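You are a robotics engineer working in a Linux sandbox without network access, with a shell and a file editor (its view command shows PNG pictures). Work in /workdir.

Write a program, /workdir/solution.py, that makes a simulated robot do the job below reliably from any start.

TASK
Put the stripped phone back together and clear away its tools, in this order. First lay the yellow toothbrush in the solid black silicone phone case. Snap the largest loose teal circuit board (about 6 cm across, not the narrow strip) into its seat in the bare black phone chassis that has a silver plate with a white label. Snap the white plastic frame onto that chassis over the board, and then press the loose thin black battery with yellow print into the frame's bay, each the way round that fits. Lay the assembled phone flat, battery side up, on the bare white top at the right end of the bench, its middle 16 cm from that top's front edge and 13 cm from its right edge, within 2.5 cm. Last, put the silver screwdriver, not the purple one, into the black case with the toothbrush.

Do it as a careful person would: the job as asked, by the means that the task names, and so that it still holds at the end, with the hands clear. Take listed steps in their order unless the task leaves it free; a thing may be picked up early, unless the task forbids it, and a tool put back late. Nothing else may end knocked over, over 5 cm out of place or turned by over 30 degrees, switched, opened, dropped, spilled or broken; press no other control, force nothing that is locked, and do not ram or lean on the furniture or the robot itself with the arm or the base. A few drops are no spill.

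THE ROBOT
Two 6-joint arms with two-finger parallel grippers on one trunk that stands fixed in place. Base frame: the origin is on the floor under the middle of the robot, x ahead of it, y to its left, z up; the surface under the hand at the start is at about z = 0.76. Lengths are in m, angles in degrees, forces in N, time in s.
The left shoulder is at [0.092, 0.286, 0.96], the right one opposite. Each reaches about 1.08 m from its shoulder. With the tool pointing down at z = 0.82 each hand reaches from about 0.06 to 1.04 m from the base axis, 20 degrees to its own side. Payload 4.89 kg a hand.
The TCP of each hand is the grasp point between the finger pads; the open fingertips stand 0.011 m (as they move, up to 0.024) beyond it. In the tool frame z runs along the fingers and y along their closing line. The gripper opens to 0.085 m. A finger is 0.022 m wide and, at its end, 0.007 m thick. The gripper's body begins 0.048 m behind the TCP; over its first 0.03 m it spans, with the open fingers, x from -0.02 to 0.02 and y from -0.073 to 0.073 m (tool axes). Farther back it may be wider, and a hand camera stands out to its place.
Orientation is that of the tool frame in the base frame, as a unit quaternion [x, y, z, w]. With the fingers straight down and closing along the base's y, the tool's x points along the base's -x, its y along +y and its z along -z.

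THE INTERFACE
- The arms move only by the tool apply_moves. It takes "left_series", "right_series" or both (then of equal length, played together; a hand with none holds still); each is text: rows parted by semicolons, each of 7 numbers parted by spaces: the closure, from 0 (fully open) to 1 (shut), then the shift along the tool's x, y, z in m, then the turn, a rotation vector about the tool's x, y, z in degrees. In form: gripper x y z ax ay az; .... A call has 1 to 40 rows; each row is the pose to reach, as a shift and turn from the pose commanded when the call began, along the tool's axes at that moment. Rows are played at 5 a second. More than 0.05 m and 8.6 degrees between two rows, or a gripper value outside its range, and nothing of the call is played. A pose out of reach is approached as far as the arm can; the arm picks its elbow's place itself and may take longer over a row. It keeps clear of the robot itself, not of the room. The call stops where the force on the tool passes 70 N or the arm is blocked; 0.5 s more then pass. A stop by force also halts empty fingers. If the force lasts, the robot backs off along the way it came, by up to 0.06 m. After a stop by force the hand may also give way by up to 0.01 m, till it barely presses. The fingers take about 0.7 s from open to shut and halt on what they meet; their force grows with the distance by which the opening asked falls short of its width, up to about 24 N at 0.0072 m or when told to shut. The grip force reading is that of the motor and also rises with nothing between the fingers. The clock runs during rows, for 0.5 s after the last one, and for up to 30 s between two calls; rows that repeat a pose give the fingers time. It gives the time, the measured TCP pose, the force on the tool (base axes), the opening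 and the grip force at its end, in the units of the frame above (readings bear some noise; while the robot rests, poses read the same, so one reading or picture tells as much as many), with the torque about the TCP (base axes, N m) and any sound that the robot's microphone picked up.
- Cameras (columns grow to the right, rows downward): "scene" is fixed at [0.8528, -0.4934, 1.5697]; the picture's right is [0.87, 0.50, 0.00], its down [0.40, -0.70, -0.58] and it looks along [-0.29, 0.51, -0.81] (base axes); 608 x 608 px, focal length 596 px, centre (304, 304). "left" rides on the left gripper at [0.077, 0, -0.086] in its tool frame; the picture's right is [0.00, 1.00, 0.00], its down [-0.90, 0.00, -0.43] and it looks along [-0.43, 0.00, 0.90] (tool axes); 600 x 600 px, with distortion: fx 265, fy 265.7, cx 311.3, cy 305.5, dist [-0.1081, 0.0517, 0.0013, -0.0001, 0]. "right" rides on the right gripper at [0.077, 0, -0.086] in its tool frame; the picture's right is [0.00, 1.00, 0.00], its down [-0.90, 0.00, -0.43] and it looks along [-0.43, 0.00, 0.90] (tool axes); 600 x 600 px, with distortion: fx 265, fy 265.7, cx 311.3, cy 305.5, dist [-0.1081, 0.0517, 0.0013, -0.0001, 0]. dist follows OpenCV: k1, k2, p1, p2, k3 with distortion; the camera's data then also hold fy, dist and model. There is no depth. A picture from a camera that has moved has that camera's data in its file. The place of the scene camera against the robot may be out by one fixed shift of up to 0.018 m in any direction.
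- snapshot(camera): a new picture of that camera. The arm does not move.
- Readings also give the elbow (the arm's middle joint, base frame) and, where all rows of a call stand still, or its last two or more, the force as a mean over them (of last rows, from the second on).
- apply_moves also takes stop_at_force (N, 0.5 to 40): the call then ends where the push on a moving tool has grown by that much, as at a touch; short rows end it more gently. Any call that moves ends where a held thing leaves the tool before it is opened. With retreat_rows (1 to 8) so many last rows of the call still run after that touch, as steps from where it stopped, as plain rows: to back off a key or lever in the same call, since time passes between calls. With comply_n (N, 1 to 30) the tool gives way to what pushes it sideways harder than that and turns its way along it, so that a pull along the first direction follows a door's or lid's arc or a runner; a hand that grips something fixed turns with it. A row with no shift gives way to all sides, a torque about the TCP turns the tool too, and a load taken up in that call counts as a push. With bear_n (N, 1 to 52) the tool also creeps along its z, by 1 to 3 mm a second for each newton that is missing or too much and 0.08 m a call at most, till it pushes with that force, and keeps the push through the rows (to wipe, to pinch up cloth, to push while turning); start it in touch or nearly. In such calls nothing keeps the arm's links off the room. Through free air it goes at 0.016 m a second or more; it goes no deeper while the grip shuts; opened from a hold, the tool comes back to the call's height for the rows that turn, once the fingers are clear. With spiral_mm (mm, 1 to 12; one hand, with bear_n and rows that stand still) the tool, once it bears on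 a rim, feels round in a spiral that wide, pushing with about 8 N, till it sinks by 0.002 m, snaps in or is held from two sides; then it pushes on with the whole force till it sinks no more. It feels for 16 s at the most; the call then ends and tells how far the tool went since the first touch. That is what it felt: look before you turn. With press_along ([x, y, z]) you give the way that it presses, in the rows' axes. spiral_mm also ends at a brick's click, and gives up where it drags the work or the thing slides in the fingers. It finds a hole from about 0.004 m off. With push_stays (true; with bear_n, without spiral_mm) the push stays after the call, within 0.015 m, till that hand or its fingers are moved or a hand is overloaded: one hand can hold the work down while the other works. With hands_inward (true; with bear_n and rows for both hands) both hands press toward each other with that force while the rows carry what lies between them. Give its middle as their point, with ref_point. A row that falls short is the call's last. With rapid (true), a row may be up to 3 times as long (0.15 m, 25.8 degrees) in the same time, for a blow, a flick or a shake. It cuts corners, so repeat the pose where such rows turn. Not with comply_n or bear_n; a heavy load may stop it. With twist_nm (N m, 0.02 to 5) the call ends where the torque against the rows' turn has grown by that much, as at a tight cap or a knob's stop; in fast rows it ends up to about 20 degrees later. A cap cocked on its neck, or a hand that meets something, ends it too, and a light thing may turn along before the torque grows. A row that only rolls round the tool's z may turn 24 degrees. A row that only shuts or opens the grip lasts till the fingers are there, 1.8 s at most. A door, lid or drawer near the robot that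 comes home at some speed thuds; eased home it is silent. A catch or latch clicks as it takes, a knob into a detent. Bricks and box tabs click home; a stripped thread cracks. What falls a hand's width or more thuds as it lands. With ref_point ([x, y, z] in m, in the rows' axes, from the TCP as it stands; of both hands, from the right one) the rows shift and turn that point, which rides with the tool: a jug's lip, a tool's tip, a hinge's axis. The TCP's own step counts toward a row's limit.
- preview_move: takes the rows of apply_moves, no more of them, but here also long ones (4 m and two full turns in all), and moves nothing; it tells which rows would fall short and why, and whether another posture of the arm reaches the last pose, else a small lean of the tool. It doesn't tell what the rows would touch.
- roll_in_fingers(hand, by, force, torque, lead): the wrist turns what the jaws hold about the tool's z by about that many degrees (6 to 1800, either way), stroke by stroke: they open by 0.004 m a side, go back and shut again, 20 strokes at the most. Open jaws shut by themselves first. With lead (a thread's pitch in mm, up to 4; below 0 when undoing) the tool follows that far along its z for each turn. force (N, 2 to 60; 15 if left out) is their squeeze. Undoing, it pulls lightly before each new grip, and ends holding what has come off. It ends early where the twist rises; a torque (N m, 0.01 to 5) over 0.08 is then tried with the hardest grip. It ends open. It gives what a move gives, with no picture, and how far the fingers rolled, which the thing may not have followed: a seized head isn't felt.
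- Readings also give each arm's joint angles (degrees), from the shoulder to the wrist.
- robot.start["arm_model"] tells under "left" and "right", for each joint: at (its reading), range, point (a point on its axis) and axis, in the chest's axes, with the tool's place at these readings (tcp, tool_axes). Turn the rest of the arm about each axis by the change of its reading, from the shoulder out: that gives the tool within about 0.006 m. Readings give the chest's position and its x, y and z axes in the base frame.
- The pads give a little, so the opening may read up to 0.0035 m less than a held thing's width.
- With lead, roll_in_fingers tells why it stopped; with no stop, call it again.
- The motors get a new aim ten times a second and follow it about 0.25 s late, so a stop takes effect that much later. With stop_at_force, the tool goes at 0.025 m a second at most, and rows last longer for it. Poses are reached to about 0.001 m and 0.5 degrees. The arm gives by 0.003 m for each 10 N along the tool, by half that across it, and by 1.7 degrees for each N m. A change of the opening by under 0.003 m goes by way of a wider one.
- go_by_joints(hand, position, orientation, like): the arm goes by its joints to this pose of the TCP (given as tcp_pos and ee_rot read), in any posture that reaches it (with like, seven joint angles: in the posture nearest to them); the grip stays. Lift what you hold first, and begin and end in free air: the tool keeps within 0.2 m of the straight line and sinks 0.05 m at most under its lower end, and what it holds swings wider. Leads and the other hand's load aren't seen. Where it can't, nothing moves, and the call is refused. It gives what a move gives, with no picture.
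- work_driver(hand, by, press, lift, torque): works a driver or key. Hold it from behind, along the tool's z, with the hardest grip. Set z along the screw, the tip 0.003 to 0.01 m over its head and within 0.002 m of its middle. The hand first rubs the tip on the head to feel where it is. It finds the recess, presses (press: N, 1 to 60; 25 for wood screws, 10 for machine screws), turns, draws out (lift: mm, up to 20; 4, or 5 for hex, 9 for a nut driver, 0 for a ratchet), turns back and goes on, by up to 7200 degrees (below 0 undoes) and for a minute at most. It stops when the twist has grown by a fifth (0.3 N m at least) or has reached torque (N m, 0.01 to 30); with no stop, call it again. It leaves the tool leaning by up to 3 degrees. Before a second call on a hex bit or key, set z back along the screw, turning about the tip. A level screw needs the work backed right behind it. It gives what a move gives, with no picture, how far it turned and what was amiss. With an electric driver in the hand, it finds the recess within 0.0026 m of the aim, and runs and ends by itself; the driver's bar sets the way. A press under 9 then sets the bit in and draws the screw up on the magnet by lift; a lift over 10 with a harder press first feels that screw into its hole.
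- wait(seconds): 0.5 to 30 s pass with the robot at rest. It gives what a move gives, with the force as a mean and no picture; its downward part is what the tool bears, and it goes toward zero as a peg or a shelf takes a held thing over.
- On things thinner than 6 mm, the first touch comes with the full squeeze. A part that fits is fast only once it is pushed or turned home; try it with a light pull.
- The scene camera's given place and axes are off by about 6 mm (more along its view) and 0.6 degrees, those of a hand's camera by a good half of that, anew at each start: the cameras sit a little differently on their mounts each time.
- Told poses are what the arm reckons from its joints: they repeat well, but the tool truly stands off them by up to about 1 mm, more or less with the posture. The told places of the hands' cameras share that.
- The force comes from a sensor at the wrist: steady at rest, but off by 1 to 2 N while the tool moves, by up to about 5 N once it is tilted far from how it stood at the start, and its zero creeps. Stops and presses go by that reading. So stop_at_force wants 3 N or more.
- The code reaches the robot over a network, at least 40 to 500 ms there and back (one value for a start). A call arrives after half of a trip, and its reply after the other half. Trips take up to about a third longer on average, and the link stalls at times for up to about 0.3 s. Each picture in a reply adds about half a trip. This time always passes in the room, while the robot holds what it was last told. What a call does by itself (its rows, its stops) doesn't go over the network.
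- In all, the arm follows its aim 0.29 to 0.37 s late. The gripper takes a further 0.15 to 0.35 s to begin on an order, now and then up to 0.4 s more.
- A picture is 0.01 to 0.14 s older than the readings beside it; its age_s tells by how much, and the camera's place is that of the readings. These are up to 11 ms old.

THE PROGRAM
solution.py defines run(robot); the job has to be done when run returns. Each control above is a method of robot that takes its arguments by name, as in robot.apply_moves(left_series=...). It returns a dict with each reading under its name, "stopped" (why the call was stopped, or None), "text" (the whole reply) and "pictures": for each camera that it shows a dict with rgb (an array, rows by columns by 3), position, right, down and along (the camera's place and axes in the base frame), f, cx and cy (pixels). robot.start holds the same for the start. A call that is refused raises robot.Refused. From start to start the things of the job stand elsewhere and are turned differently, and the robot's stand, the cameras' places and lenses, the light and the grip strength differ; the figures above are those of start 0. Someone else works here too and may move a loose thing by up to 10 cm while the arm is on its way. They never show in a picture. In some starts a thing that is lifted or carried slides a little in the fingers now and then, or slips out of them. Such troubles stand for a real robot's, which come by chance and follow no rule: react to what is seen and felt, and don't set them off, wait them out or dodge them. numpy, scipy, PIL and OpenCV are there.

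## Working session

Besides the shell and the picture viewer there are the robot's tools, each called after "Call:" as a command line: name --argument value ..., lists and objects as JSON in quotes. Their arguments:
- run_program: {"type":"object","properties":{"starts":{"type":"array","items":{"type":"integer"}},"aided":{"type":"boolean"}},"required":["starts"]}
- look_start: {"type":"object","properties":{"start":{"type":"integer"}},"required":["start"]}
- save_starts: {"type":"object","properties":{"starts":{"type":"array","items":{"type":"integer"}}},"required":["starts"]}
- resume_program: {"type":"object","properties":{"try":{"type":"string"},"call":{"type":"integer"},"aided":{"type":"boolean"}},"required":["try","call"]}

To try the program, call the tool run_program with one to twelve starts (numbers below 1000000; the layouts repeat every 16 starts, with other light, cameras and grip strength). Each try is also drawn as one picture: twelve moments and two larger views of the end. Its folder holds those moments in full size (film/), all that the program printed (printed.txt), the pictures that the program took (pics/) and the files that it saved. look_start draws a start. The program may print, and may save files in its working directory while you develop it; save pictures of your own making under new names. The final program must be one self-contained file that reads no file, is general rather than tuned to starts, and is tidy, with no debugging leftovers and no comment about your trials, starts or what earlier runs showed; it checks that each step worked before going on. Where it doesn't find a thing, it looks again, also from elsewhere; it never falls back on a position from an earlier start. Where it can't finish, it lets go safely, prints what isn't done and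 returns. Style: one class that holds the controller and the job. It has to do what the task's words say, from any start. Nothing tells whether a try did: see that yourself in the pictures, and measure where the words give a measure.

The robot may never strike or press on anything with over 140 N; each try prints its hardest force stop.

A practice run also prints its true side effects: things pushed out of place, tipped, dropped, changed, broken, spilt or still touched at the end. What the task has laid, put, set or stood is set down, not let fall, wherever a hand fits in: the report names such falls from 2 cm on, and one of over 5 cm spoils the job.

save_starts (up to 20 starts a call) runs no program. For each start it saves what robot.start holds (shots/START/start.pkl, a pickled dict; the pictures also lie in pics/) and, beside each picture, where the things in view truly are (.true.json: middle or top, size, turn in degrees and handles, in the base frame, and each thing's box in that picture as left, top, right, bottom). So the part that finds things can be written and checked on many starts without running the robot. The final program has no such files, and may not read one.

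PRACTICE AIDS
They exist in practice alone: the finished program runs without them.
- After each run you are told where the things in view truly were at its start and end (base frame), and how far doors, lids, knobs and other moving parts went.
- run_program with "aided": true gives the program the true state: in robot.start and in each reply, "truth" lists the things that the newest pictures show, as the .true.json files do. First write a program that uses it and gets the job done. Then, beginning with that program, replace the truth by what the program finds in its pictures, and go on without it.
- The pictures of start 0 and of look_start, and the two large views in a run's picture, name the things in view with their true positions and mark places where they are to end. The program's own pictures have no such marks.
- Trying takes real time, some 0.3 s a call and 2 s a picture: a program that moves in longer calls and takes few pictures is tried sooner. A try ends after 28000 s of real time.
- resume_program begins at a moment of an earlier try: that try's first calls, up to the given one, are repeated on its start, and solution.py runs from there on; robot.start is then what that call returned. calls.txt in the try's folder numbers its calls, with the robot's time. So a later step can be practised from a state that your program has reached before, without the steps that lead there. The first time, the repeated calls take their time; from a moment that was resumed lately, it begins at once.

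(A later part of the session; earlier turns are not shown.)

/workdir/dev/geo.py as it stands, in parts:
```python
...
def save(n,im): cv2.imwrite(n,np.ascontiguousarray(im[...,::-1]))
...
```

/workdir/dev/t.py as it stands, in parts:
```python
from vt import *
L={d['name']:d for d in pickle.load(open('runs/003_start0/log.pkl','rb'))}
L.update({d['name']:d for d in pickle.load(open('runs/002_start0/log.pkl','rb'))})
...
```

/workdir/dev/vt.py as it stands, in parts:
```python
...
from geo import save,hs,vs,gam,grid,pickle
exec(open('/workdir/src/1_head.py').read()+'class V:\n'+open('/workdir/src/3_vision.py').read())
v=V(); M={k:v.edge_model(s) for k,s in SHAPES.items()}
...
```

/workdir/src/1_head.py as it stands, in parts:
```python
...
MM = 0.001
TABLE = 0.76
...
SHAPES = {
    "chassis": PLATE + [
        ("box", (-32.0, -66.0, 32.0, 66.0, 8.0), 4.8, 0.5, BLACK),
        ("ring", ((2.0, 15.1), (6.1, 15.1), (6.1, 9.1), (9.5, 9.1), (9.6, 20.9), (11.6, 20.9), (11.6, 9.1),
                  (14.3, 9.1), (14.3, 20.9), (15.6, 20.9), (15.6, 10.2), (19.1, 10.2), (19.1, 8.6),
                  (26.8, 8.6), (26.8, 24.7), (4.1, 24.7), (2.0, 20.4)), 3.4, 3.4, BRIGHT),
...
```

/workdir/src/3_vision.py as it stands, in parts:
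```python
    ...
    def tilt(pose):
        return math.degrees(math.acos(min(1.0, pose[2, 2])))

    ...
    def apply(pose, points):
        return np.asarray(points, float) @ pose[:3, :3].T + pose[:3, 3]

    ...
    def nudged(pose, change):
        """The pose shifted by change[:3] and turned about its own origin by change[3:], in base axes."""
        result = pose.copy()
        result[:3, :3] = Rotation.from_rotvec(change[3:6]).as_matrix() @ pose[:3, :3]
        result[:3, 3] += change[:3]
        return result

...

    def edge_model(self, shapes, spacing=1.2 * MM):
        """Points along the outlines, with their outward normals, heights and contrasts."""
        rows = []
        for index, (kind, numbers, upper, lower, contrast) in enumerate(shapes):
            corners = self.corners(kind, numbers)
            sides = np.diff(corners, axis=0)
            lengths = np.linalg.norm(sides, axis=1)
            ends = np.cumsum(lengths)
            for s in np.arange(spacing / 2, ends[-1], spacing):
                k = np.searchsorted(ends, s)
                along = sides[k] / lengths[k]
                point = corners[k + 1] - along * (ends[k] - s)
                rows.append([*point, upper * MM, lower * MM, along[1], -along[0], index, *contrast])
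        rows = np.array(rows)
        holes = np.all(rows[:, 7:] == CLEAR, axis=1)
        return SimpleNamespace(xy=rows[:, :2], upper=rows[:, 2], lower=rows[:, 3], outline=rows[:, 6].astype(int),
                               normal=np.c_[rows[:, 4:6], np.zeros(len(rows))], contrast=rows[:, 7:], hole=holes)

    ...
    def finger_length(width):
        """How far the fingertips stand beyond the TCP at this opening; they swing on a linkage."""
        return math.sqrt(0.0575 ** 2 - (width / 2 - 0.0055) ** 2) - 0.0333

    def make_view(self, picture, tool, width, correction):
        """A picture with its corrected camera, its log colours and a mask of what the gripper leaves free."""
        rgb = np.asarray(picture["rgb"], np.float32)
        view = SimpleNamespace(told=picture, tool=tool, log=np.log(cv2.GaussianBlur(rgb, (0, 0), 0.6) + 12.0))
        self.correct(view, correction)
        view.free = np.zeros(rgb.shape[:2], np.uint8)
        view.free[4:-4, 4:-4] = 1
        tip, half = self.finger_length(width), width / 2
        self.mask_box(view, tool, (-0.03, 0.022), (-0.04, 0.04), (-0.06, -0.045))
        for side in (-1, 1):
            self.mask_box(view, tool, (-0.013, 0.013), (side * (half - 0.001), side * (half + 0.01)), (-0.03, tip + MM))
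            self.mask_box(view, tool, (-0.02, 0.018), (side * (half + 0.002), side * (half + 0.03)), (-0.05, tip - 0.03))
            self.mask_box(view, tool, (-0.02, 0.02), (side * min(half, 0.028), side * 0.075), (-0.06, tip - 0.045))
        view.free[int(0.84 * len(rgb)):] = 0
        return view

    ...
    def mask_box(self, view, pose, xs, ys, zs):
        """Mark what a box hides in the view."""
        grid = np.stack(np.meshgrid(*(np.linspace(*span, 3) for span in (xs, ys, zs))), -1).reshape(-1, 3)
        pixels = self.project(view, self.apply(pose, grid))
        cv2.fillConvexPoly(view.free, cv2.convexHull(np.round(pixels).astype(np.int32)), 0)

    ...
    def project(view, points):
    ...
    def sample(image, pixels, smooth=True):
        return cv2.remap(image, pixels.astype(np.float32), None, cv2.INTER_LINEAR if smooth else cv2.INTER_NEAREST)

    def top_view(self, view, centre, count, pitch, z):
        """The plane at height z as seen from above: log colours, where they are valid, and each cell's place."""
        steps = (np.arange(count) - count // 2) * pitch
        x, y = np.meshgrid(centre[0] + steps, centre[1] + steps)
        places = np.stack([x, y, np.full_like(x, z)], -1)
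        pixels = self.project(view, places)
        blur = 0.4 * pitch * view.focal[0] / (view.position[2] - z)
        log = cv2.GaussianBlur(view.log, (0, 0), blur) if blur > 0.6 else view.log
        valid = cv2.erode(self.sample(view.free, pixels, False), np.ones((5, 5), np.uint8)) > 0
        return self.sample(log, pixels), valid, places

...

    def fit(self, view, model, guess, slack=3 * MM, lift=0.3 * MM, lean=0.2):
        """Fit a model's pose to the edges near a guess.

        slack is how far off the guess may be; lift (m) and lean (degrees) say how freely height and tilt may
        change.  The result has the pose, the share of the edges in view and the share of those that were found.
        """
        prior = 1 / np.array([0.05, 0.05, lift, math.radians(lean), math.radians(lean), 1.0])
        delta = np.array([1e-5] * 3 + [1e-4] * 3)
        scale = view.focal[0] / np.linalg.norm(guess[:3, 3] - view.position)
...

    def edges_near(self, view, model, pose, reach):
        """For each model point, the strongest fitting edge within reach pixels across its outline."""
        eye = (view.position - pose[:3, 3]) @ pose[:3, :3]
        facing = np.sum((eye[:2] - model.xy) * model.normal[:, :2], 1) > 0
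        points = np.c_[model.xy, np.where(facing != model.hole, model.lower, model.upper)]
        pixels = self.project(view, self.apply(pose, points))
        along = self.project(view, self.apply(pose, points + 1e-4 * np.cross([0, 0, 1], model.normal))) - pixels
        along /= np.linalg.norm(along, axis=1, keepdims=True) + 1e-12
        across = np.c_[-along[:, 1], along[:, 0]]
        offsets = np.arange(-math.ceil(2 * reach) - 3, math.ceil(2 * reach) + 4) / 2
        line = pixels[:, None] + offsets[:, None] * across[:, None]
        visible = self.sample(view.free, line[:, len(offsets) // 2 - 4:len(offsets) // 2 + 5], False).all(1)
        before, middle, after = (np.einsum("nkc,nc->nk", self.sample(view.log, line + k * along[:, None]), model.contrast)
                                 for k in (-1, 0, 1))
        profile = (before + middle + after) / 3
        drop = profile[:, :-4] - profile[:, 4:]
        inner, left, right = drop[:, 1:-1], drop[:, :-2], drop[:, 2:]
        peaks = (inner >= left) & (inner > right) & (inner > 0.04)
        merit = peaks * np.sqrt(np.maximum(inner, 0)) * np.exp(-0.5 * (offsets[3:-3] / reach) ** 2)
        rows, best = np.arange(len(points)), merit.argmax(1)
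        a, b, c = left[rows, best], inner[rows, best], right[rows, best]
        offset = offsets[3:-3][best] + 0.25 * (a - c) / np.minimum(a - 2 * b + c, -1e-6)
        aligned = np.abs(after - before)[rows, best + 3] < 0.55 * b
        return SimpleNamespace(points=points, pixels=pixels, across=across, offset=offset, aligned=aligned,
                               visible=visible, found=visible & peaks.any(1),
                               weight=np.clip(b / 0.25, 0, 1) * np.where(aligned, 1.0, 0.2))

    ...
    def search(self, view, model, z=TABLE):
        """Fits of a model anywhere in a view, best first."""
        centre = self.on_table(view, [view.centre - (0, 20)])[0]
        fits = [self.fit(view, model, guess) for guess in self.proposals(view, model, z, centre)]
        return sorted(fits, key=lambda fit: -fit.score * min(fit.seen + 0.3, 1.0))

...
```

View /workdir/dev/a.png

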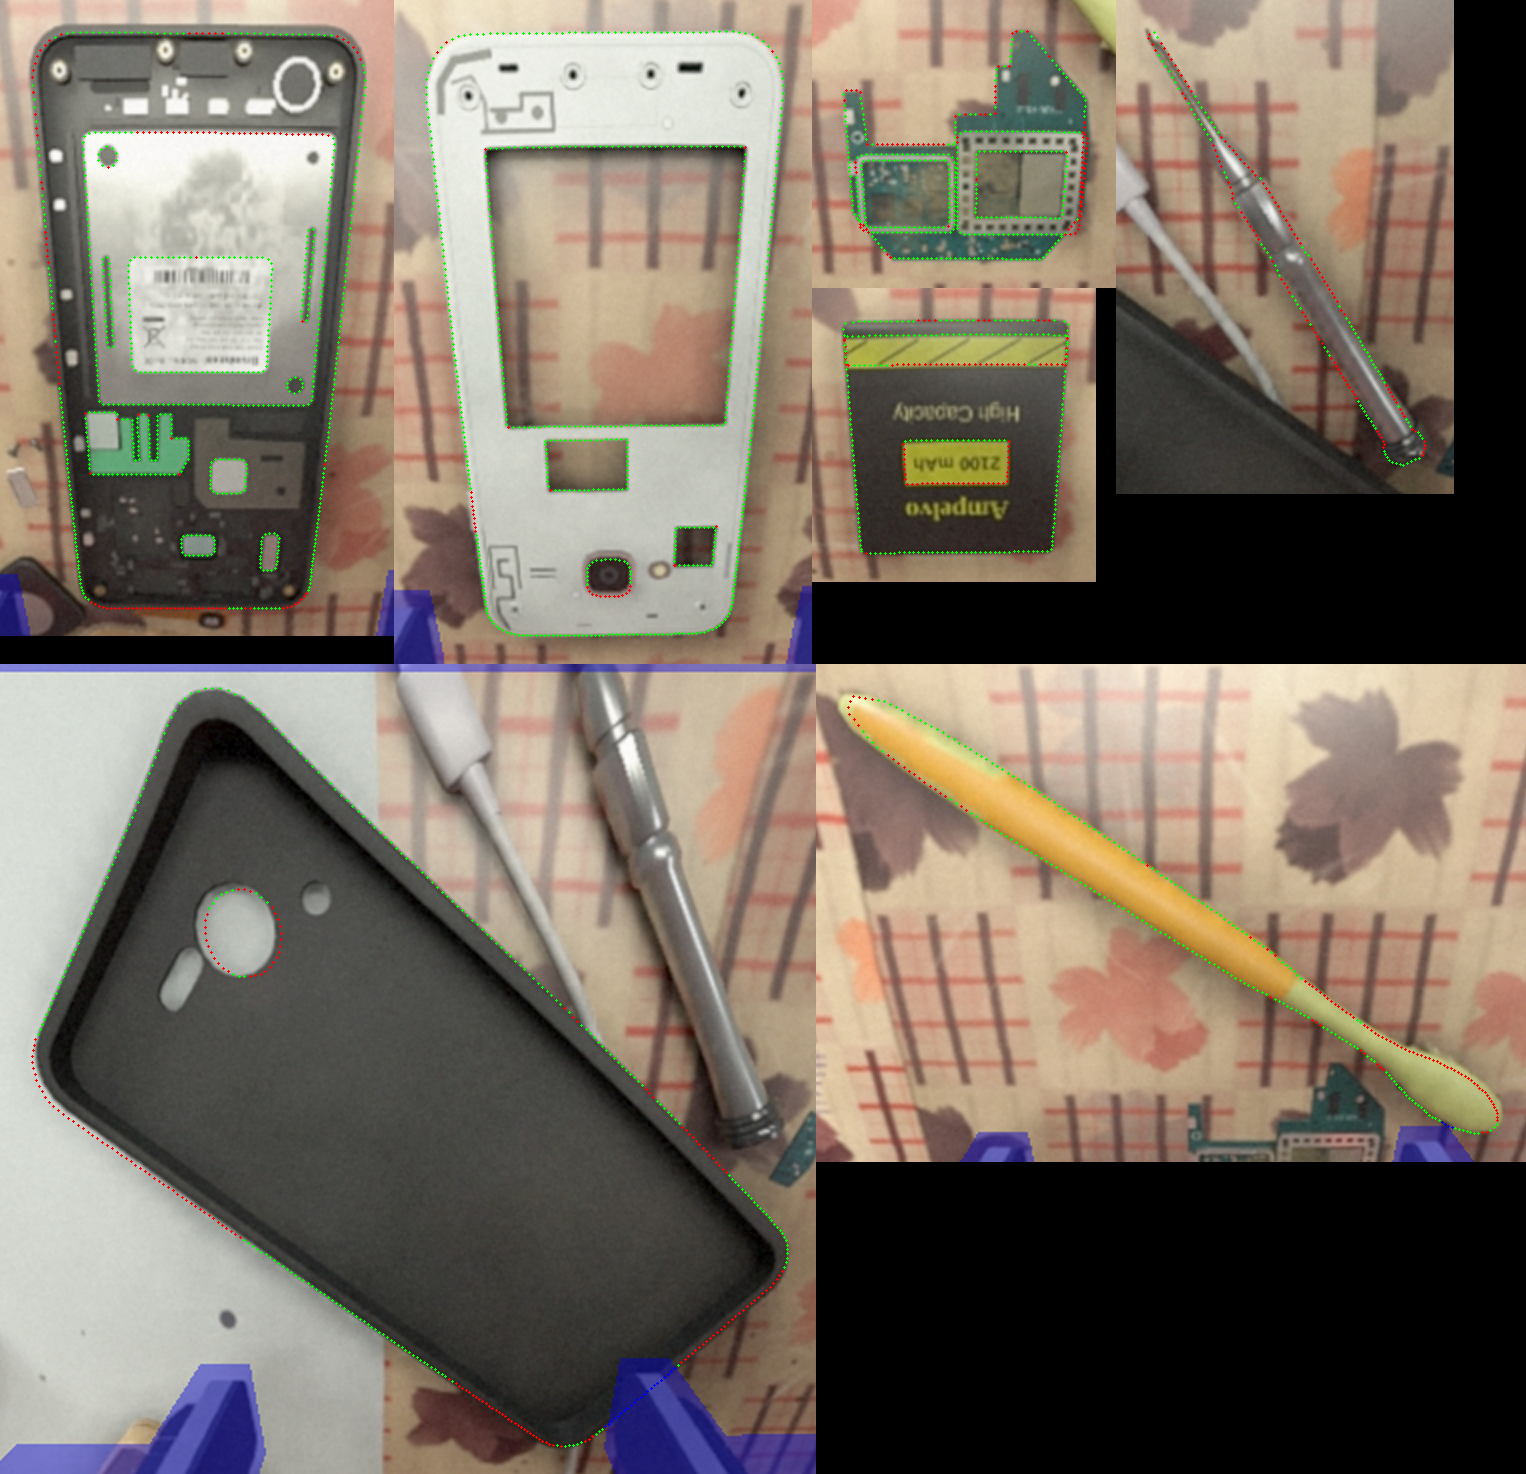

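```bash
cd /workdir; python3 - <<'E'
s=open('src/3_vision.py').read()
a=s.index('    def fit(self'); b=s.index('    def edges_near')
s=s[:a]+'''    def fit(self, views, model, guess, slack=3 * MM, lift=0.3 * MM, lean=0.2):
        """Fit a model's pose to the edges near a guess, in one or more views.

        slack is how far off the guess may be; lift (m) and lean (degrees) say how freely height and tilt may
        change.  The result has the pose and, for the last view, the share of the edges in sight (seen) and the
        share of those that were found (score).
        """
        prior = 1 / np.array([0.05, 0.05, lift, math.radians(lean), math.radians(lean), 1.0])
        steps = np.diag([1e-5] * 3 + [1e-4] * 3)
        scale = views[-1].focal[0] / np.linalg.norm(guess[:3, 3] - views[-1].position)
        widest, finest = max(slack * scale, 2.5), max(2 * model.tolerance * scale, 2.0)
        change = np.zeros(6)
        for reach in np.maximum([widest, widest, widest / 2, widest / 3, 0, 0], finest):
            poses = [self.nudged(guess, change + step) for step in steps]
            slopes, offsets, weights = [], [], []
            for view in views:
                edges = self.edges_near(view, model, self.nudged(guess, change), reach)
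                use = edges.found
                moved = [self.project(view, self.apply(pose, edges.points[use])) - edges.pixels[use] for pose in poses]
                slopes.append(np.sum(np.array(moved) * edges.across[use], 2).T / np.diag(steps))
                offsets.append(edges.offset[use])
                weights.append(edges.weight[use])
            slopes, offsets, weights = np.vstack(slopes), np.hstack(offsets), np.hstack(weights)
            step = np.zeros(6)
            for _ in range(6):
                weight = weights / (1 + ((offsets - slopes @ step) / (0.25 * reach)) ** 2) / reach ** 2
                step = np.linalg.solve(slopes.T @ (slopes * weight[:, None]) + np.diag(prior ** 2),
                                       slopes.T @ (weight * offsets) - prior ** 2 * change)
            change += step
        pose = self.nudged(guess, change)
        edges = self.edges_near(views[-1], model, pose, finest + 0.5)
        hits = edges.found & edges.aligned & (np.abs(edges.offset) < finest / 2)
        return SimpleNamespace(pose=pose, seen=edges.visible.mean(), score=hits.sum() / max(edges.visible.sum(), 20),
                               hits=hits, visible=edges.visible)

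'''+s[b:]
s=s.replace('''        before, middle, after = (np.einsum("nkc,nc->nk", self.sample(view.log, line + k * along[:, None]), model.contrast)
                                 for k in (-1, 0, 1))
''','''        colours = np.array([self.sample(view.rgb, line + k * along[:, None]) for k in (-1, 0, 1)]) + 12.0
        colours = np.log(colours) if reach > 4 else colours / colours.mean((0, 2), keepdims=True)
        before, middle, after = np.einsum("snkc,nc->snk", colours, model.contrast)
''')
s=s.replace('''        rgb = np.asarray(picture["rgb"], np.float32)
        view = SimpleNamespace(told=picture, tool=tool, log=np.log(cv2.GaussianBlur(rgb, (0, 0), 0.6) + 12.0))''','''        rgb = cv2.GaussianBlur(np.asarray(picture["rgb"], np.float32), (0, 0), 0.6)
        view = SimpleNamespace(told=picture, tool=tool, rgb=rgb)''')
s=s.replace('its corrected camera, its log colours and a mask','its corrected camera and a mask')
s=s.replace('''        log = cv2.GaussianBlur(view.log, (0, 0), blur) if blur > 0.6 else view.log
''','''        rgb = cv2.GaussianBlur(view.rgb, (0, 0), blur) if blur > 0.6 else view.rgb
''').replace('return self.sample(log, pixels), valid, places','return np.log(self.sample(rgb, pixels) + 12.0), valid, places')
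s=s.replace('def edge_model(self, shapes, spacing=1.2 * MM):','def edge_model(self, shapes, tolerance=0.45 * MM, spacing=1.2 * MM):')
s=s.replace('contrast=rows[:, 7:], hole=holes)','contrast=rows[:, 7:], hole=holes,\n                               tolerance=tolerance)')
s=s.replace('self.fit(view, model, guess) for','self.fit([view], model, guess) for')
open('src/3_vision.py','w').write(s)
E
cat > src/4_motion.py <<'E'
    # ---------------------------------------------------------------- moving and feeling

    def tool(self, hand):
        """The measured pose of a hand's TCP."""
        pose = np.eye(4)
        pose[:3, :3] = Rotation.from_quat(self.now[hand + "_ee_rot"]).as_matrix()
        pose[:3, 3] = self.now[hand + "_tcp_pos"]
        return pose

    def heading(self, hand):
        """The yaw of a hand: 0 when it closes along the base's y with its camera toward the robot."""
        return self.yaw(self.tool(hand) @ DOWN)

    def opening(self, hand):
        return self.now[hand + "_grip_width"]

    def play(self, hand, shifts, turns=None, **options):
        """Play rows of shifts and turns, given in base axes from where the hand is."""
        axes = self.tool(hand)[:3, :3]
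        turns = np.zeros_like(shifts) if turns is None else turns
        rows = np.c_[np.full(len(shifts), self.closure[hand]), np.asarray(shifts) @ axes, np.asarray(turns) @ axes]
        series = "; ".join(" ".join(f"{value:.5f}" for value in row) for row in rows)
        self.now = self.robot.apply_moves(**{hand + "_series": series}, **options)
        return self.now["stopped"]

    def move(self, hand, position=None, yaw=None, pace=0.028, attitude=None):
        """Go to a position along a straight line, pointing down with this yaw, starting and ending gently."""
        for _ in range(4):
            start = self.tool(hand)
            shift = np.zeros(3) if position is None else np.asarray(position) - start[:3, 3]
            yaw = self.heading(hand) if yaw is None else yaw
            swing = yaw - self.heading(hand)
            share = min(1.0, 140.0 / max(abs(swing), 1e-6), 36 * pace / max(np.linalg.norm(shift), 1e-6))
            goal = self.pose(0, 0, 0, yaw - swing * (1 - share)) @ (DOWN if attitude is None else attitude)
            turn = Rotation.from_matrix(goal[:3, :3] @ start[:3, :3].T).as_rotvec(degrees=True)
            count = max(2, math.ceil(share * np.linalg.norm(shift) / pace), math.ceil(np.linalg.norm(turn) / 5.2))
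            ease = (1 - np.cos(np.pi * np.minimum(np.arange(1, count + 2) / count, 1)))[:, None] / 2
            stopped = self.play(hand, ease * share * shift, ease * turn)
            if stopped or share == 1.0:
                return stopped
        return None

    def set_opening(self, hand, width):
        self.closure[hand] = float(np.clip(1 - width / 0.085, 0, 1))
        return self.play(hand, np.zeros((2, 3)))

    def rise(self, hand, height, pace=0.012):
        """Move straight up (or down) by this much."""
        count = max(2, math.ceil(abs(height) / pace))
        return self.play(hand, np.outer(np.arange(1, count + 1) / count, (0, 0, height)))

    def touch_down(self, hand, depth, force=3.0, step=0.6 * MM):
        """Sink slowly until something pushes back; tells whether it did."""
        count = min(40, math.ceil(depth / step))
        stopped = self.play(hand, np.outer(np.arange(1, count + 1) / count, (0, 0, -depth)), stop_at_force=force)
        return bool(stopped) and "force" in stopped

    def look(self, hand):
        """A new view from a hand's camera."""
        picture = self.robot.snapshot(camera=hand)["pictures"][hand]
        return self.make_view(picture, self.tool(hand), self.opening(hand), self.correction[hand])

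E
cat > dev/exp_head.py <<'E'
DOWN = np.diag([-1.0, 1.0, -1.0, 1.0])
import pickle
class Base:
    def __init__(self, robot):
        self.robot = robot; self.now = robot.start
        self.closure = {h: (0.0 if robot.start[h + '_grip_width'] > 0.083 else 1 - robot.start[h + '_grip_width'] / 0.085) for h in ('left', 'right')}
        self.correction = {h: np.r_[np.array([-2.39, -2.76, -0.78]) * MM, np.radians([0.15, 0.19, 0.63]), 0.0017] for h in ('left', 'right')}
        self.M = {k: self.edge_model(s) for k, s in SHAPES.items()}
        self.log = []
E
cat > dev/exp_tail.py <<'E'
class X(Base):
    def play(self, hand, shifts, turns=None, **o):
        r = super().play(hand, shifts, turns, **o)
        n = self.now
        extra = [l for l in n['text'].split('\n') if not any(l.startswith(k) for k in ('time', 'left_', 'right_', 'chest', 'left joints', 'right joints', 'truth'))]
        print('  %.1f' % n['time'], hand[0], np.round(np.array(n[hand + '_tcp_pos']) * 1000, 1), 'yaw %.2f' % self.heading(hand), 'w', n[hand + '_grip_width'], 'F', n[hand + '_ft_force'], 'g', n[hand + '_finger_force'], o or '', [e[:160] for e in extra] or '')
        return r
    def look(self, hand, name=''):
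        r = self.robot.snapshot(camera=hand)
        d = dict(r['pictures'][hand]); t = self.tool(hand)
        d.update(tcp=t[:3, 3], quat=Rotation.from_matrix(t[:3, :3]).as_quat(), w=self.opening(hand), name=name, truth=r.get('truth'), x=self.correction[hand], hand=hand)
        self.log.append(d); pickle.dump(self.log, open('log.pkl', 'wb'))
        for th in r.get('truth') or []:
            if th['name'] in ('main circuit board', 'phone chassis', 'white phone frame', 'phone battery'): print('     truth', th['name'], th['centre'], th['yaw'], th['tilt'], th['foot_top_z'])
        return self.make_view(d, t, self.opening(hand), self.correction[hand])
    def desc(self, f): return '%7.2f %7.2f %5.2f yaw %7.2f tilt %.1f seen %.2f score %.2f' % (*(f.pose[:2, 3] * 1000), (f.pose[2, 3] - TABLE) * 1000, self.yaw(f.pose), self.tilt(f.pose), f.seen, f.score)
E
cat > dev/mkexp.sh <<'E'
cat src/1_head.py dev/exp_head.py src/3_vision.py src/4_motion.py dev/exp_tail.py $1 > solution.py; python3 -m py_compile solution.py
E
cat > dev/e1.py <<'E'
def run(robot):
    b = X(robot); h = 'left'; M = b.M
    b.move('right', [0.42, -0.5, 1.03], 0)
    b.move(h, [0.763 + 0.055, 0.16, 0.85], 0); b.move(h, [0.763 + 0.055, 0.16, 0.805], 0)
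    v1 = b.look(h, 'chassis'); ch = b.search(v1, M['chassis'])[0]; print('chassis', b.desc(ch))
    b.move(h, [0.641 + 0.055, 0.131, 0.805], 0)
    v = b.look(h, 'board'); f = b.search(v, M['board'])[0]; print('board', b.desc(f))
    spot = b.apply(f.pose, (0, 0.002, 0)); yaw = b.yaw(f.pose) + 90
    b.set_opening(h, 0.064)
    goal = np.r_[spot[:2], TABLE + b.finger_length(0.064) + 0.006]
    b.move(h, goal + (0, 0, 0.02), yaw)
    print('goal', goal)
    for k in range(4): b.move(h, goal, yaw)
    b.now = robot.wait(seconds=1); print(b.now['left_tcp_pos'])
    v = b.look(h, 'board_hover'); f = b.fit([v], M['board'], f.pose); print('board', b.desc(f))
    print(b.touch_down(h, 0.012), 'tip at', b.tool(h)[2, 3] - b.finger_length(b.opening(h)) - TABLE)
    b.rise(h, 0.0007)
    b.set_opening(h, 0.045)
    hold = np.linalg.inv(b.tool(h)) @ f.pose
    v = b.look(h, 'board_gripped'); f = b.fit([v], M['board'], f.pose); print('board', b.desc(f))
    b.rise(h, 0.02, 0.004)
    v = b.look(h, 'board_held'); f = b.fit([v], M['board'], b.tool(h) @ hold, lift=0.002, lean=5); print('board', b.desc(f))
    hold = np.linalg.inv(b.tool(h)) @ f.pose; print(np.round(hold, 4))
    seat = ch.pose @ b.pose(0, 0.0355, 0.008, 0)
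    for k in range(3):
        T = seat @ np.linalg.inv(hold)
        b.move(h, T[:3, 3], b.yaw(T @ DOWN), pace=0.01)
        v = b.look(h, 'board_over%d' % k); f = b.fit([v], M['board'], b.tool(h) @ hold, lift=0.001, lean=3); print('board', b.desc(f))
        hold = np.linalg.inv(b.tool(h)) @ f.pose
        b.mask_box(v, f.pose, (-0.03, 0.03), (-0.029, 0.029), (0, 0.003))
        print('chassis hover only', b.desc(b.fit([v], M['chassis'], ch.pose)))
        c2 = b.fit([v1, v], M['chassis'], ch.pose); print('chassis both', b.desc(c2))
        print('rel', np.round((np.linalg.inv(c2.pose) @ f.pose)[:3, 3] * 1000, 2), b.yaw(f.pose) - b.yaw(c2.pose))
    print(b.touch_down(h, 0.008), 'tip at', b.tool(h)[2, 3] - b.finger_length(b.opening(h)) - TABLE)
    v = b.look(h, 'board_down'); f = b.fit([v], M['board'], b.tool(h) @ hold, lift=0.001, lean=3); print('board', b.desc(f))
    b.set_opening(h, 0.063)
    b.rise(h, 0.02, 0.004)
    b.move(h, np.r_[seat[:2, 3] + (0.05, 0), 0.80], 0)
    v = b.look(h, 'board_laid'); f = b.fit([v], M['board'], ch.pose @ b.pose(0, 0.0355, 0.0035, 0), lift=0.002, lean=3); print('board', b.desc(f))
    c2 = b.fit([v], M['chassis'], ch.pose); print('chassis', b.desc(c2))
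    print('rel', np.round((np.linalg.inv(c2.pose) @ f.pose)[:3, 3] * 1000, 2), b.yaw(f.pose) - b.yaw(c2.pose))
    b.set_opening(h, 0.0)
    spot = b.apply(f.pose, (-0.002, 0.006, 0))
    b.move(h, np.r_[spot[:2], 0.80], 0)
    b.move(h, np.r_[spot[:2], TABLE + 0.024 + 0.011], 0)
    print(b.touch_down(h, 0.012), 'tip at', b.tool(h)[2, 3] - b.finger_length(b.opening(h)) - TABLE)
    for k in range(8):
        b.play(h, np.array([[0, 0, -0.0005], [0, 0, -0.001], [0, 0, -0.001], [0, 0, -0.001]]))
    print(list(b.now))
    b.rise(h, 0.025, 0.004)
    b.set_opening(h, 0.085)
    b.move(h, np.r_[seat[:2, 3] + (0.05, 0), 0.80], 0)
    v = b.look(h, 'board_pressed'); f = b.fit([v], M['board'], f.pose, lift=0.002, lean=3); print('board', b.desc(f))
    c2 = b.fit([v], M['chassis'], ch.pose); print('chassis', b.desc(c2))
    print('rel', np.round((np.linalg.inv(c2.pose) @ f.pose)[:3, 3] * 1000, 2), b.yaw(f.pose) - b.yaw(c2.pose))
E
sh dev/mkexp.sh dev/e1.py
```

```text
(no output)
```

Call:
run_program --starts '[0]' --aided true

```text
start 0: the program ran to its end; ended at 95 s after 48 calls; force stops 0; side effects: none; picture: runs/004_start0/film.png
truly, at the start (base frame, m): toothbrush middle [0.577, 0.11, 0.768], turned 57.0 degrees; black silicone case top [0.757, -0.036, 0.764], turned 140.0 degrees; phone chassis middle [0.763, 0.16, 0.763], turned -91.0 degrees; white side top top [0.66, -0.185, 0.76], turned -90.0 degrees; silver screwdriver middle [0.697, 0.006, 0.765], turned -63.0 degrees; spray button middle [0.809, -0.197, 0.963], slid to -0.0 (shut 0.0, open 0.005); white spray head middle [0.809, -0.197, 0.857], turned -90.0 degrees; small charging plug middle [0.677, -0.034, 0.763], turned 123.0 degrees; clear spray bottle middle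 [0.809, -0.197, 0.85], turned -90.0 degrees; large phone battery middle [0.682, 0.471, 0.783], turned -94.0 degrees; opened smartphone middle [0.693, 0.468, 0.782], turned -94.0 degrees; white tablet middle [0.69, 0.475, 0.773], turned -95.0 degrees; black silicone case middle [0.757, -0.036, 0.768], turned 140.0 degrees; black tablet middle [0.703, 0.465, 0.764], turned -93.0 degrees; white phone frame middle [0.6, 0.29, 0.764], turned -90.0 degrees; silver screwdriver swivel cap middle [0.747, 0.037, 0.766], turned to -0.0 degrees (shut 0.0, open 360.0)
truly, at the end (base frame, m): toothbrush middle [0.577, 0.11, 0.768], turned 57.0 degrees; black silicone case top [0.757, -0.036, 0.764], turned 140.0 degrees; phone chassis middle [0.782, 0.158, 0.763], turned -96.0 degrees; white side top top [0.66, -0.185, 0.76], turned -90.0 degrees; silver screwdriver middle [0.697, 0.006, 0.765], turned -63.0 degrees; home key flex middle [0.852, 0.155, 0.761], turned -96.0 degrees; black flex cable middle [0.898, 0.155, 0.785], turned to -1.9 degrees (shut 0.0, open 80.0); touch glass middle [0.894, 0.169, 0.762], turned -5.0 degrees; camera lens cover middle [0.834, 0.103, 0.762], turned -64.0 degrees; yellowed clear case middle [0.894, 0.199, 0.765], turned -1.0 degrees; black flex cable middle [0.916, 0.146, 0.785], turned to -0.4 degrees (shut 0.0, open 80.0); metal shield clip middle [0.793, 0.114, 0.761], turned -75.0 degrees; tiny phone screw middle [0.781, 0.12, 0.761], turned -50.0 degrees; tiny phone screw middle [0.782, 0.114, 0.761], turned 50.0 degrees; black flex cable middle [0.933, 0.136, 0.785], turned to 0.2 degrees (shut 0.0, open 80.0); small loudspeaker middle [0.899, 0.091, 0.762], turned -95.0 degrees
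truly, parts that move: spray button slides from 0 (shut) to 5 (open) mm: -0 at the start, -0 to -0 on the way, -0 at the end; silver screwdriver swivel cap turns from 0 (shut) to 360 (open) degrees: -0 at the start, -0 to -0 on the way, -0 at the end; sensor flex strip turns from 0 (shut) to 80 (open) degrees: 0 at the start, 0 to 0 on the way, 0 at the end; black flex cable turns from 0 (shut) to 80 (open) degrees: -1.8 at the start, -1.8 to -1.8 on the way, -1.8 at the end; black flex cable turns from 0 (shut) to 80 (open) degrees: -0.4 at the start, -0.4 to -0.4 on the way, -0.4 at the end; black flex cable turns from 0 (shut) to 80 (open) degrees: 0.2 at the start, 0.2 to 0.2 on the way, 0.2 at the end; sensor flex strip turns from 0 (shut) to 80 (open) degrees: 0 at the start, 0 to 0 on the way, 0 at the end; home key flex turns from 0 (shut) to 80 (open) degrees: 0 at the start, 0 to 0 on the way, 0 at the end
score 0.14
  56.3 l [799.6 161.6 786.8] yaw -2.98 w 0.0629 F [0.2, 0.1, 0.1] g 0.0  
  58.5 l [799.4 161.4 806.4] yaw -2.98 w 0.0629 F [0.2, 0.0, -0.1] g 0.0  
  60.2 l [848.1 159.7 800.6] yaw 0.00 w 0.0629 F [0.6, 0.0, 0.5] g 0.1  
     truth phone chassis [0.783, 0.158, 0.763] -96.0 0 [0.76, 0.767]
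board  796.97  160.84  4.36 yaw  -97.71 tilt 0.9 seen 1.00 score 0.20
chassis  762.23  160.25 -0.17 yaw  -95.93 tilt 0.1 seen 0.90 score 0.26
rel [-4.18 34.48  4.57] -1.7741766873734406
  63.3 l [848.1 159.6 800.8] yaw 0.00 w 0.0 F [0.3, 0.6, 0.1] g 18.4  
  65.0 l [803.1 161.4 799.3] yaw 0.00 w 0.0 F [0.4, 0.2, 0.4] g 18.2  
  66.7 l [803.6 162.5 795.4] yaw 0.00 w 0.0 F [0.5, 0.4, 0.3] g 18.6  
  71.5 l [803.5 162.2 787.1] yaw 0.00 w 0.0 F [0.5, 0.3, 1.2] g 13.9 {'stop_at_force': 3.0} ["stopped in row 19 (left hand): the force on the tool changed by as much as was asked; the commanded pose now lies on the row's line, as far along as the tool go"]
True tip at 0.0031636479149832475
  73.4 l [803.5 162.2 787.1] yaw 0.00 w 0.0 F [0.6, 0.2, 2.9] g 14.1  
  75.4 l [803.5 162.2 787. ] yaw 0.00 w 0.0 F [-0.3, 0.3, 5.4] g 13.8  
  77.3 l [803.6 162.1 787. ] yaw 0.00 w 0.0 F [-0.9, 0.4, 7.1] g 14.4  
  79.3 l [803.6 162.1 786.9] yaw 0.00 w 0.0 F [-1.5, 0.4, 9.0] g 13.6  
  81.3 l [803.6 162.1 786.9] yaw 0.00 w 0.0 F [-2.0, 0.8, 10.8] g 13.7  
  83.3 l [803.7 162.1 786.8] yaw 0.00 w 0.0 F [-2.4, 1.2, 12.8] g 14.0  
  85.2 l [803.8 162.  786.8] yaw 0.00 w 0.0 F [-3.1, 0.9, 14.7] g 13.9  
  87.1 l [803.9 162.  786.8] yaw 0.00 w 0.0 F [-3.7, 1.6, 16.5] g 14.1  
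['stopped', 'text', 'time', 'left_tcp_pos', 'left_ee_rot', 'left_ft_force', 'left_mean force', 'left_torque', 'left_grip_width', 'left_finger_force', 'left_joint angles', 'left_elbow', 'right_tcp_pos', 'right_ee_rot', 'right_ft_force', 'right_mean force', 'right_torque', 'right_grip_width', 'right_finger_force', 'right_joint angles', 'right_elbow', "left joints allow a turn about the tool's z of", 'chest position', 'chest axes', 'truth', 'pictures']
  89.7 l [803.1 162.2 803.7] yaw 0.00 w 0.0 F [0.4, 0.2, 0.0] g 18.0  
  92.2 l [803.2 162.2 803.8] yaw 0.00 w 0.0848 F [0.3, -0.2, -0.1] g 0.0  
  93.9 l [846.9 159.5 799.8] yaw 0.00 w 0.0848 F [-0.2, 0.3, 0.0] g 0.0  
     truth phone chassis [0.782, 0.158, 0.763] -96.0 0 [0.76, 0.767]
board  796.76  160.44  4.77 yaw  -97.61 tilt 1.8 seen 1.00 score 0.20
chassis  759.08  160.29 -0.17 yaw  -95.98 tilt 0.1 seen 0.87 score 0.34
rel [-4.07 37.45  4.99] -1.6354035351884733
```

```bash
cd /workdir; head -52 runs/004_start0/printed.txt | grep -v "^     truth" | cut -c1-150; cat > dev/show.py <<'E'
import sys; from vt import *
L=pickle.load(open(sys.argv[1]+'/log.pkl','rb'))
names=sys.argv[2].split(',')
box=[int(a) for a in sys.argv[3].split(',')] if len(sys.argv)>3 else [110,100,510,480]
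k=float(sys.argv[4]) if len(sys.argv)>4 else 1
sel=[L[int(n)] if n.lstrip('-').isdigit() else [d for d in L if d['name']==n][-1] for n in names]
ims=[cv2.putText(cv2.resize(gam(d['rgb'][box[1]:box[3],box[0]:box[2]],0.75),None,fx=k,fy=k,interpolation=cv2.INTER_CUBIC),n+' '+d['name']*(n!=d['name']),(4,14),0,0.5,(0,0,255),1) for n,d in zip(names,sel)]
per=max(1,1700//ims[0].shape[1])
save('/workdir/dev/a.png',vs([hs(ims[i:i+per]) for i in range(0,len(ims),per)]))
E
rm -f dev/a.png; python3 dev/show.py runs/004_start0 board_hover,board_gripped,board_held,board_over0,board_down,board_laid 170,200,450,460 2
```

```text
  4.0 r [ 420.7 -499.9 1030. ] yaw -0.11 w 0.0853 F [0.1, 0.4, -0.4] g 0.1  
  8.3 l [817.7 159.6 849.5] yaw 0.00 w 0.0853 F [0.3, 0.0, 0.5] g 0.0  
  10.0 l [817.6 160.1 805.7] yaw 0.00 w 0.0853 F [0.5, 0.2, 0.4] g 0.1  
chassis  762.35  159.74 -0.23 yaw  -90.67 tilt 0.0 seen 1.00 score 0.85
  14.2 l [696.3 131.3 805.1] yaw 0.00 w 0.0853 F [0.5, -0.1, 0.1] g 0.1  
board  639.96  130.70 -0.01 yaw  -91.12 tilt 0.0 seen 1.00 score 0.84
  17.6 l [696.3 131.5 804.8] yaw 0.00 w 0.0645 F [0.8, 0.1, 0.5] g 0.1  
  19.3 l [642.  130.6 803.7] yaw -1.15 w 0.0645 F [0.4, -0.3, 0.2] g 0.0  
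goal [0.64195826 0.13066292 0.7837294 ]
  21.0 l [642.1 130.6 783.5] yaw -1.15 w 0.0645 F [0.2, -0.3, 0.9] g 0.2  
  22.9 l [642.  130.7 783.4] yaw -1.15 w 0.0645 F [0.3, -0.4, 0.3] g 0.1  
  24.6 l [642.1 130.6 784.7] yaw -1.15 w 0.0645 F [0.4, 0.2, 0.3] g 0.1  
  26.3 l [642.  130.7 783.7] yaw -1.15 w 0.0645 F [0.3, 0.2, 0.3] g 0.0  
[0.642, 0.1306, 0.7837]
board  640.25  130.66  0.02 yaw  -91.15 tilt 0.1 seen 1.00 score 0.71
  32.9 l [642.1 130.6 777.7] yaw -1.15 w 0.0645 F [0.5, 0.3, 1.2] g 0.4 {'stop_at_force': 3.0} ["stopped in row 14 (left hand): the force on the tool 
True tip at 0.00010120335410668257
  34.4 l [642.1 130.6 777.8] yaw -1.15 w 0.0645 F [0.1, 0.7, 0.7] g 0.6  
  36.4 l [642.9 130.7 783.3] yaw -1.15 w 0.0473 F [-0.5, 1.6, 9.8] g 4.5  
board  641.18  128.72  0.06 yaw  -91.15 tilt 0.1 seen 0.68 score 0.49
  38.8 l [642.1 131.1 785.2] yaw -1.15 w 0.0605 F [0.9, 0.4, 0.3] g 0.1  ['stopped in row 4 (left hand): the held thing left the tool; the commanded p
board  638.66  128.66  1.78 yaw  -93.16 tilt 2.7 seen 0.92 score 0.42
[[ 0.0355 -0.9992  0.0174  0.0034]
 [-0.9988 -0.0349  0.0349 -0.0023]
 [-0.0343 -0.0186 -0.9992  0.0234]
 [ 0.      0.      0.      1.    ]]
  44.2 l [801.7 161.1 791.3] yaw 1.26 w 0.0448 F [-0.2, -0.1, 0.6] g 0.1  
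board  797.83  157.63  7.92 yaw  -82.36 tilt 3.3 seen 0.66 score 0.11
chassis hover only  759.35  160.26 -0.20 yaw  -95.97 tilt 0.1 seen 0.68 score 0.30
chassis both  762.39  159.76 -0.36 yaw  -90.66 tilt 0.1 seen 0.62 score 0.08
rel [ 1.73 35.46  8.3 ] 8.298572090623338
  46.8 l [803.2 161.1 791.2] yaw -6.77 w 0.0448 F [0.0, -0.1, 0.2] g 0.0  
board  801.00  157.86  7.75 yaw  -94.65 tilt 3.1 seen 0.65 score 0.17
chassis hover only  759.35  160.21 -0.17 yaw  -95.98 tilt 0.0 seen 0.70 score 0.30
```

View /workdir/dev/a.png

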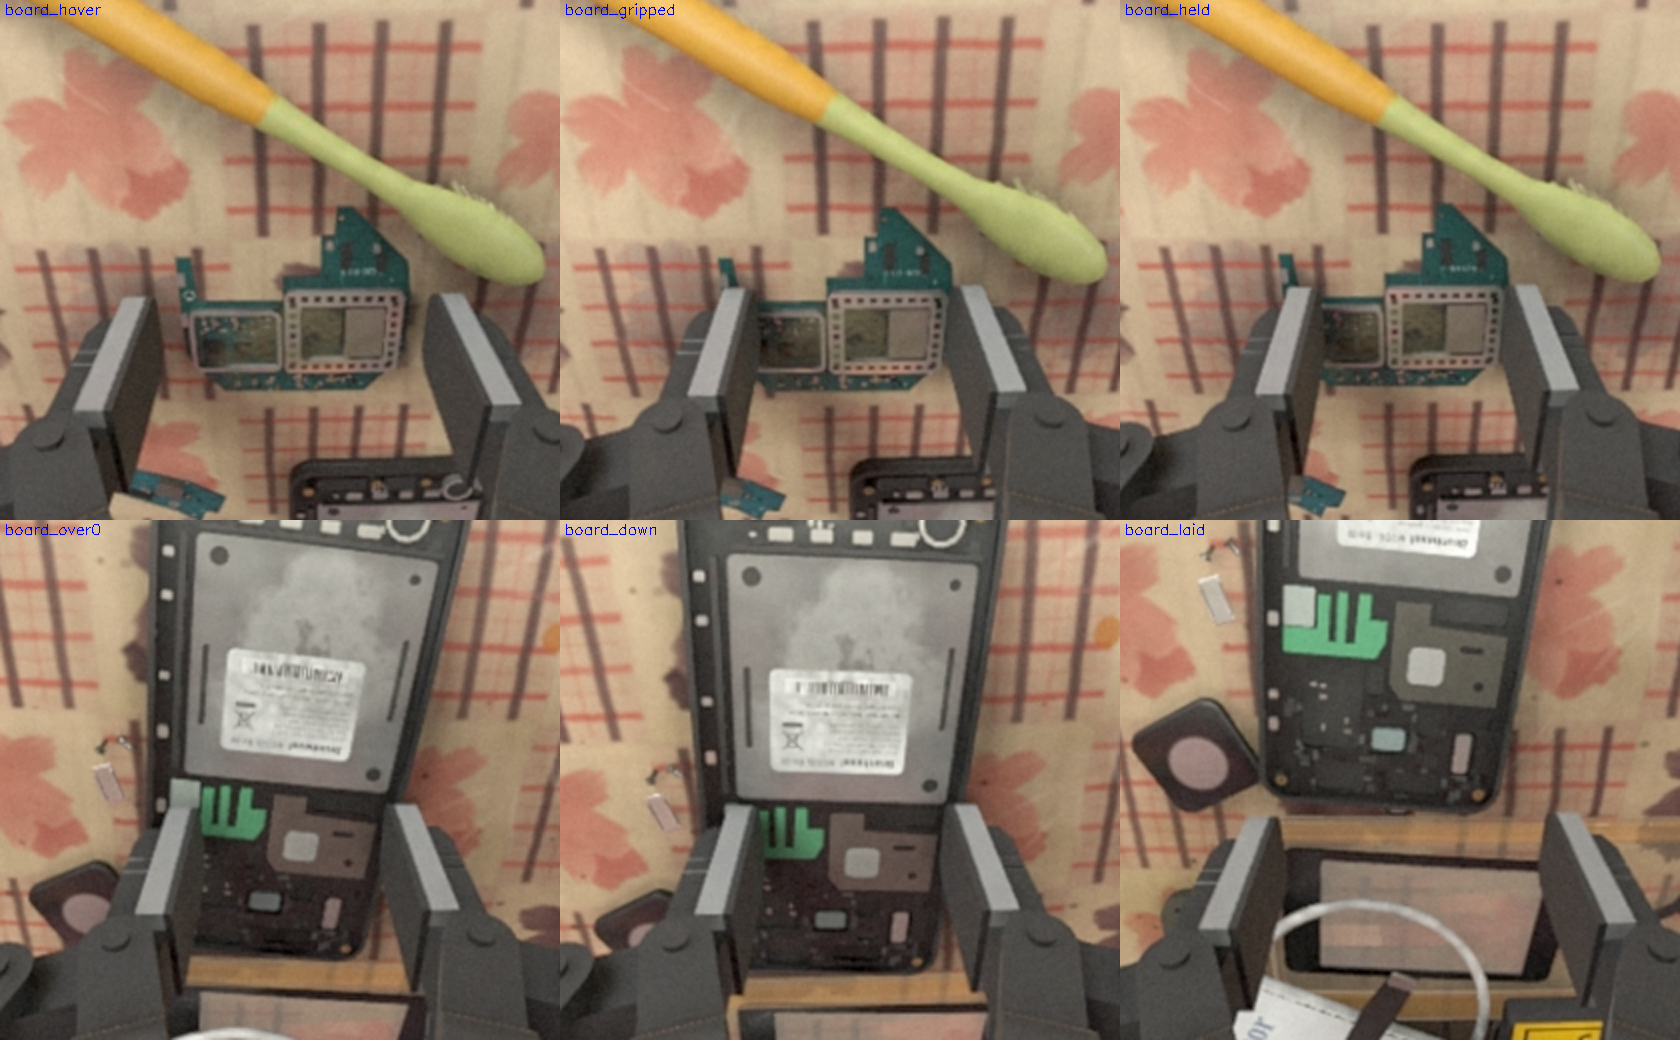

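```bash
cd /workdir
cat > dev/e1.py <<'E'
def run(robot):
    b = X(robot); h = 'left'; M = b.M
    b.move('right', [0.42, -0.5, 1.03], 0)
    b.move(h, [0.641 + 0.055, 0.131, 0.85], 0)
    b.move(h, [0.641 + 0.055, 0.131, 0.805], 0)
    v = b.look(h, 'board'); f = b.search(v, M['board'])[0]; print('board', b.desc(f))
    for w in (0.0565, 0.0555, 0.0545, 0.0535, 0.052, 0.050):
        print('=== width', w)
        spot = b.apply(f.pose, (0, 0.004, 0)); yaw = b.yaw(f.pose) + 90
        b.set_opening(h, 0.062)
        goal = np.r_[spot[:2], TABLE + b.finger_length(0.062) + 0.006]
        b.move(h, goal + (0, 0, 0.015), yaw)
        b.move(h, goal, yaw)
        print(b.touch_down(h, 0.012), 'tip at', b.tool(h)[2, 3] - b.finger_length(b.opening(h)) - TABLE)
        b.set_opening(h, w)
        hold = np.linalg.inv(b.tool(h)) @ f.pose
        v = b.look(h, 'gripped%g' % w); f = b.fit([v], M['board'], f.pose); print('board', b.desc(f))
        hold = np.linalg.inv(b.tool(h)) @ f.pose
        b.rise(h, 0.012, 0.003)
        v = b.look(h, 'held%g' % w); g = b.fit([v], M['board'], b.tool(h) @ hold, lift=0.002, lean=5); print('held', b.desc(g))
        print(np.round((np.linalg.inv(b.tool(h)) @ g.pose)[:3, 3] * 1000, 2), np.round(hold[:3, 3] * 1000, 2))
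        b.now = robot.wait(seconds=5)
        v = b.look(h, 'waited%g' % w); g = b.fit([v], M['board'], b.tool(h) @ hold, lift=0.002, lean=5); print('held', b.desc(g))
        b.touch_down(h, 0.018)
        b.set_opening(h, 0.062)
        b.rise(h, 0.02)
        v = b.look(h, 'after%g' % w); f = b.search(v, M['board'])[0]; print('board', b.desc(f))
E
sh dev/mkexp.sh dev/e1.py
```

```text
(no output)
```

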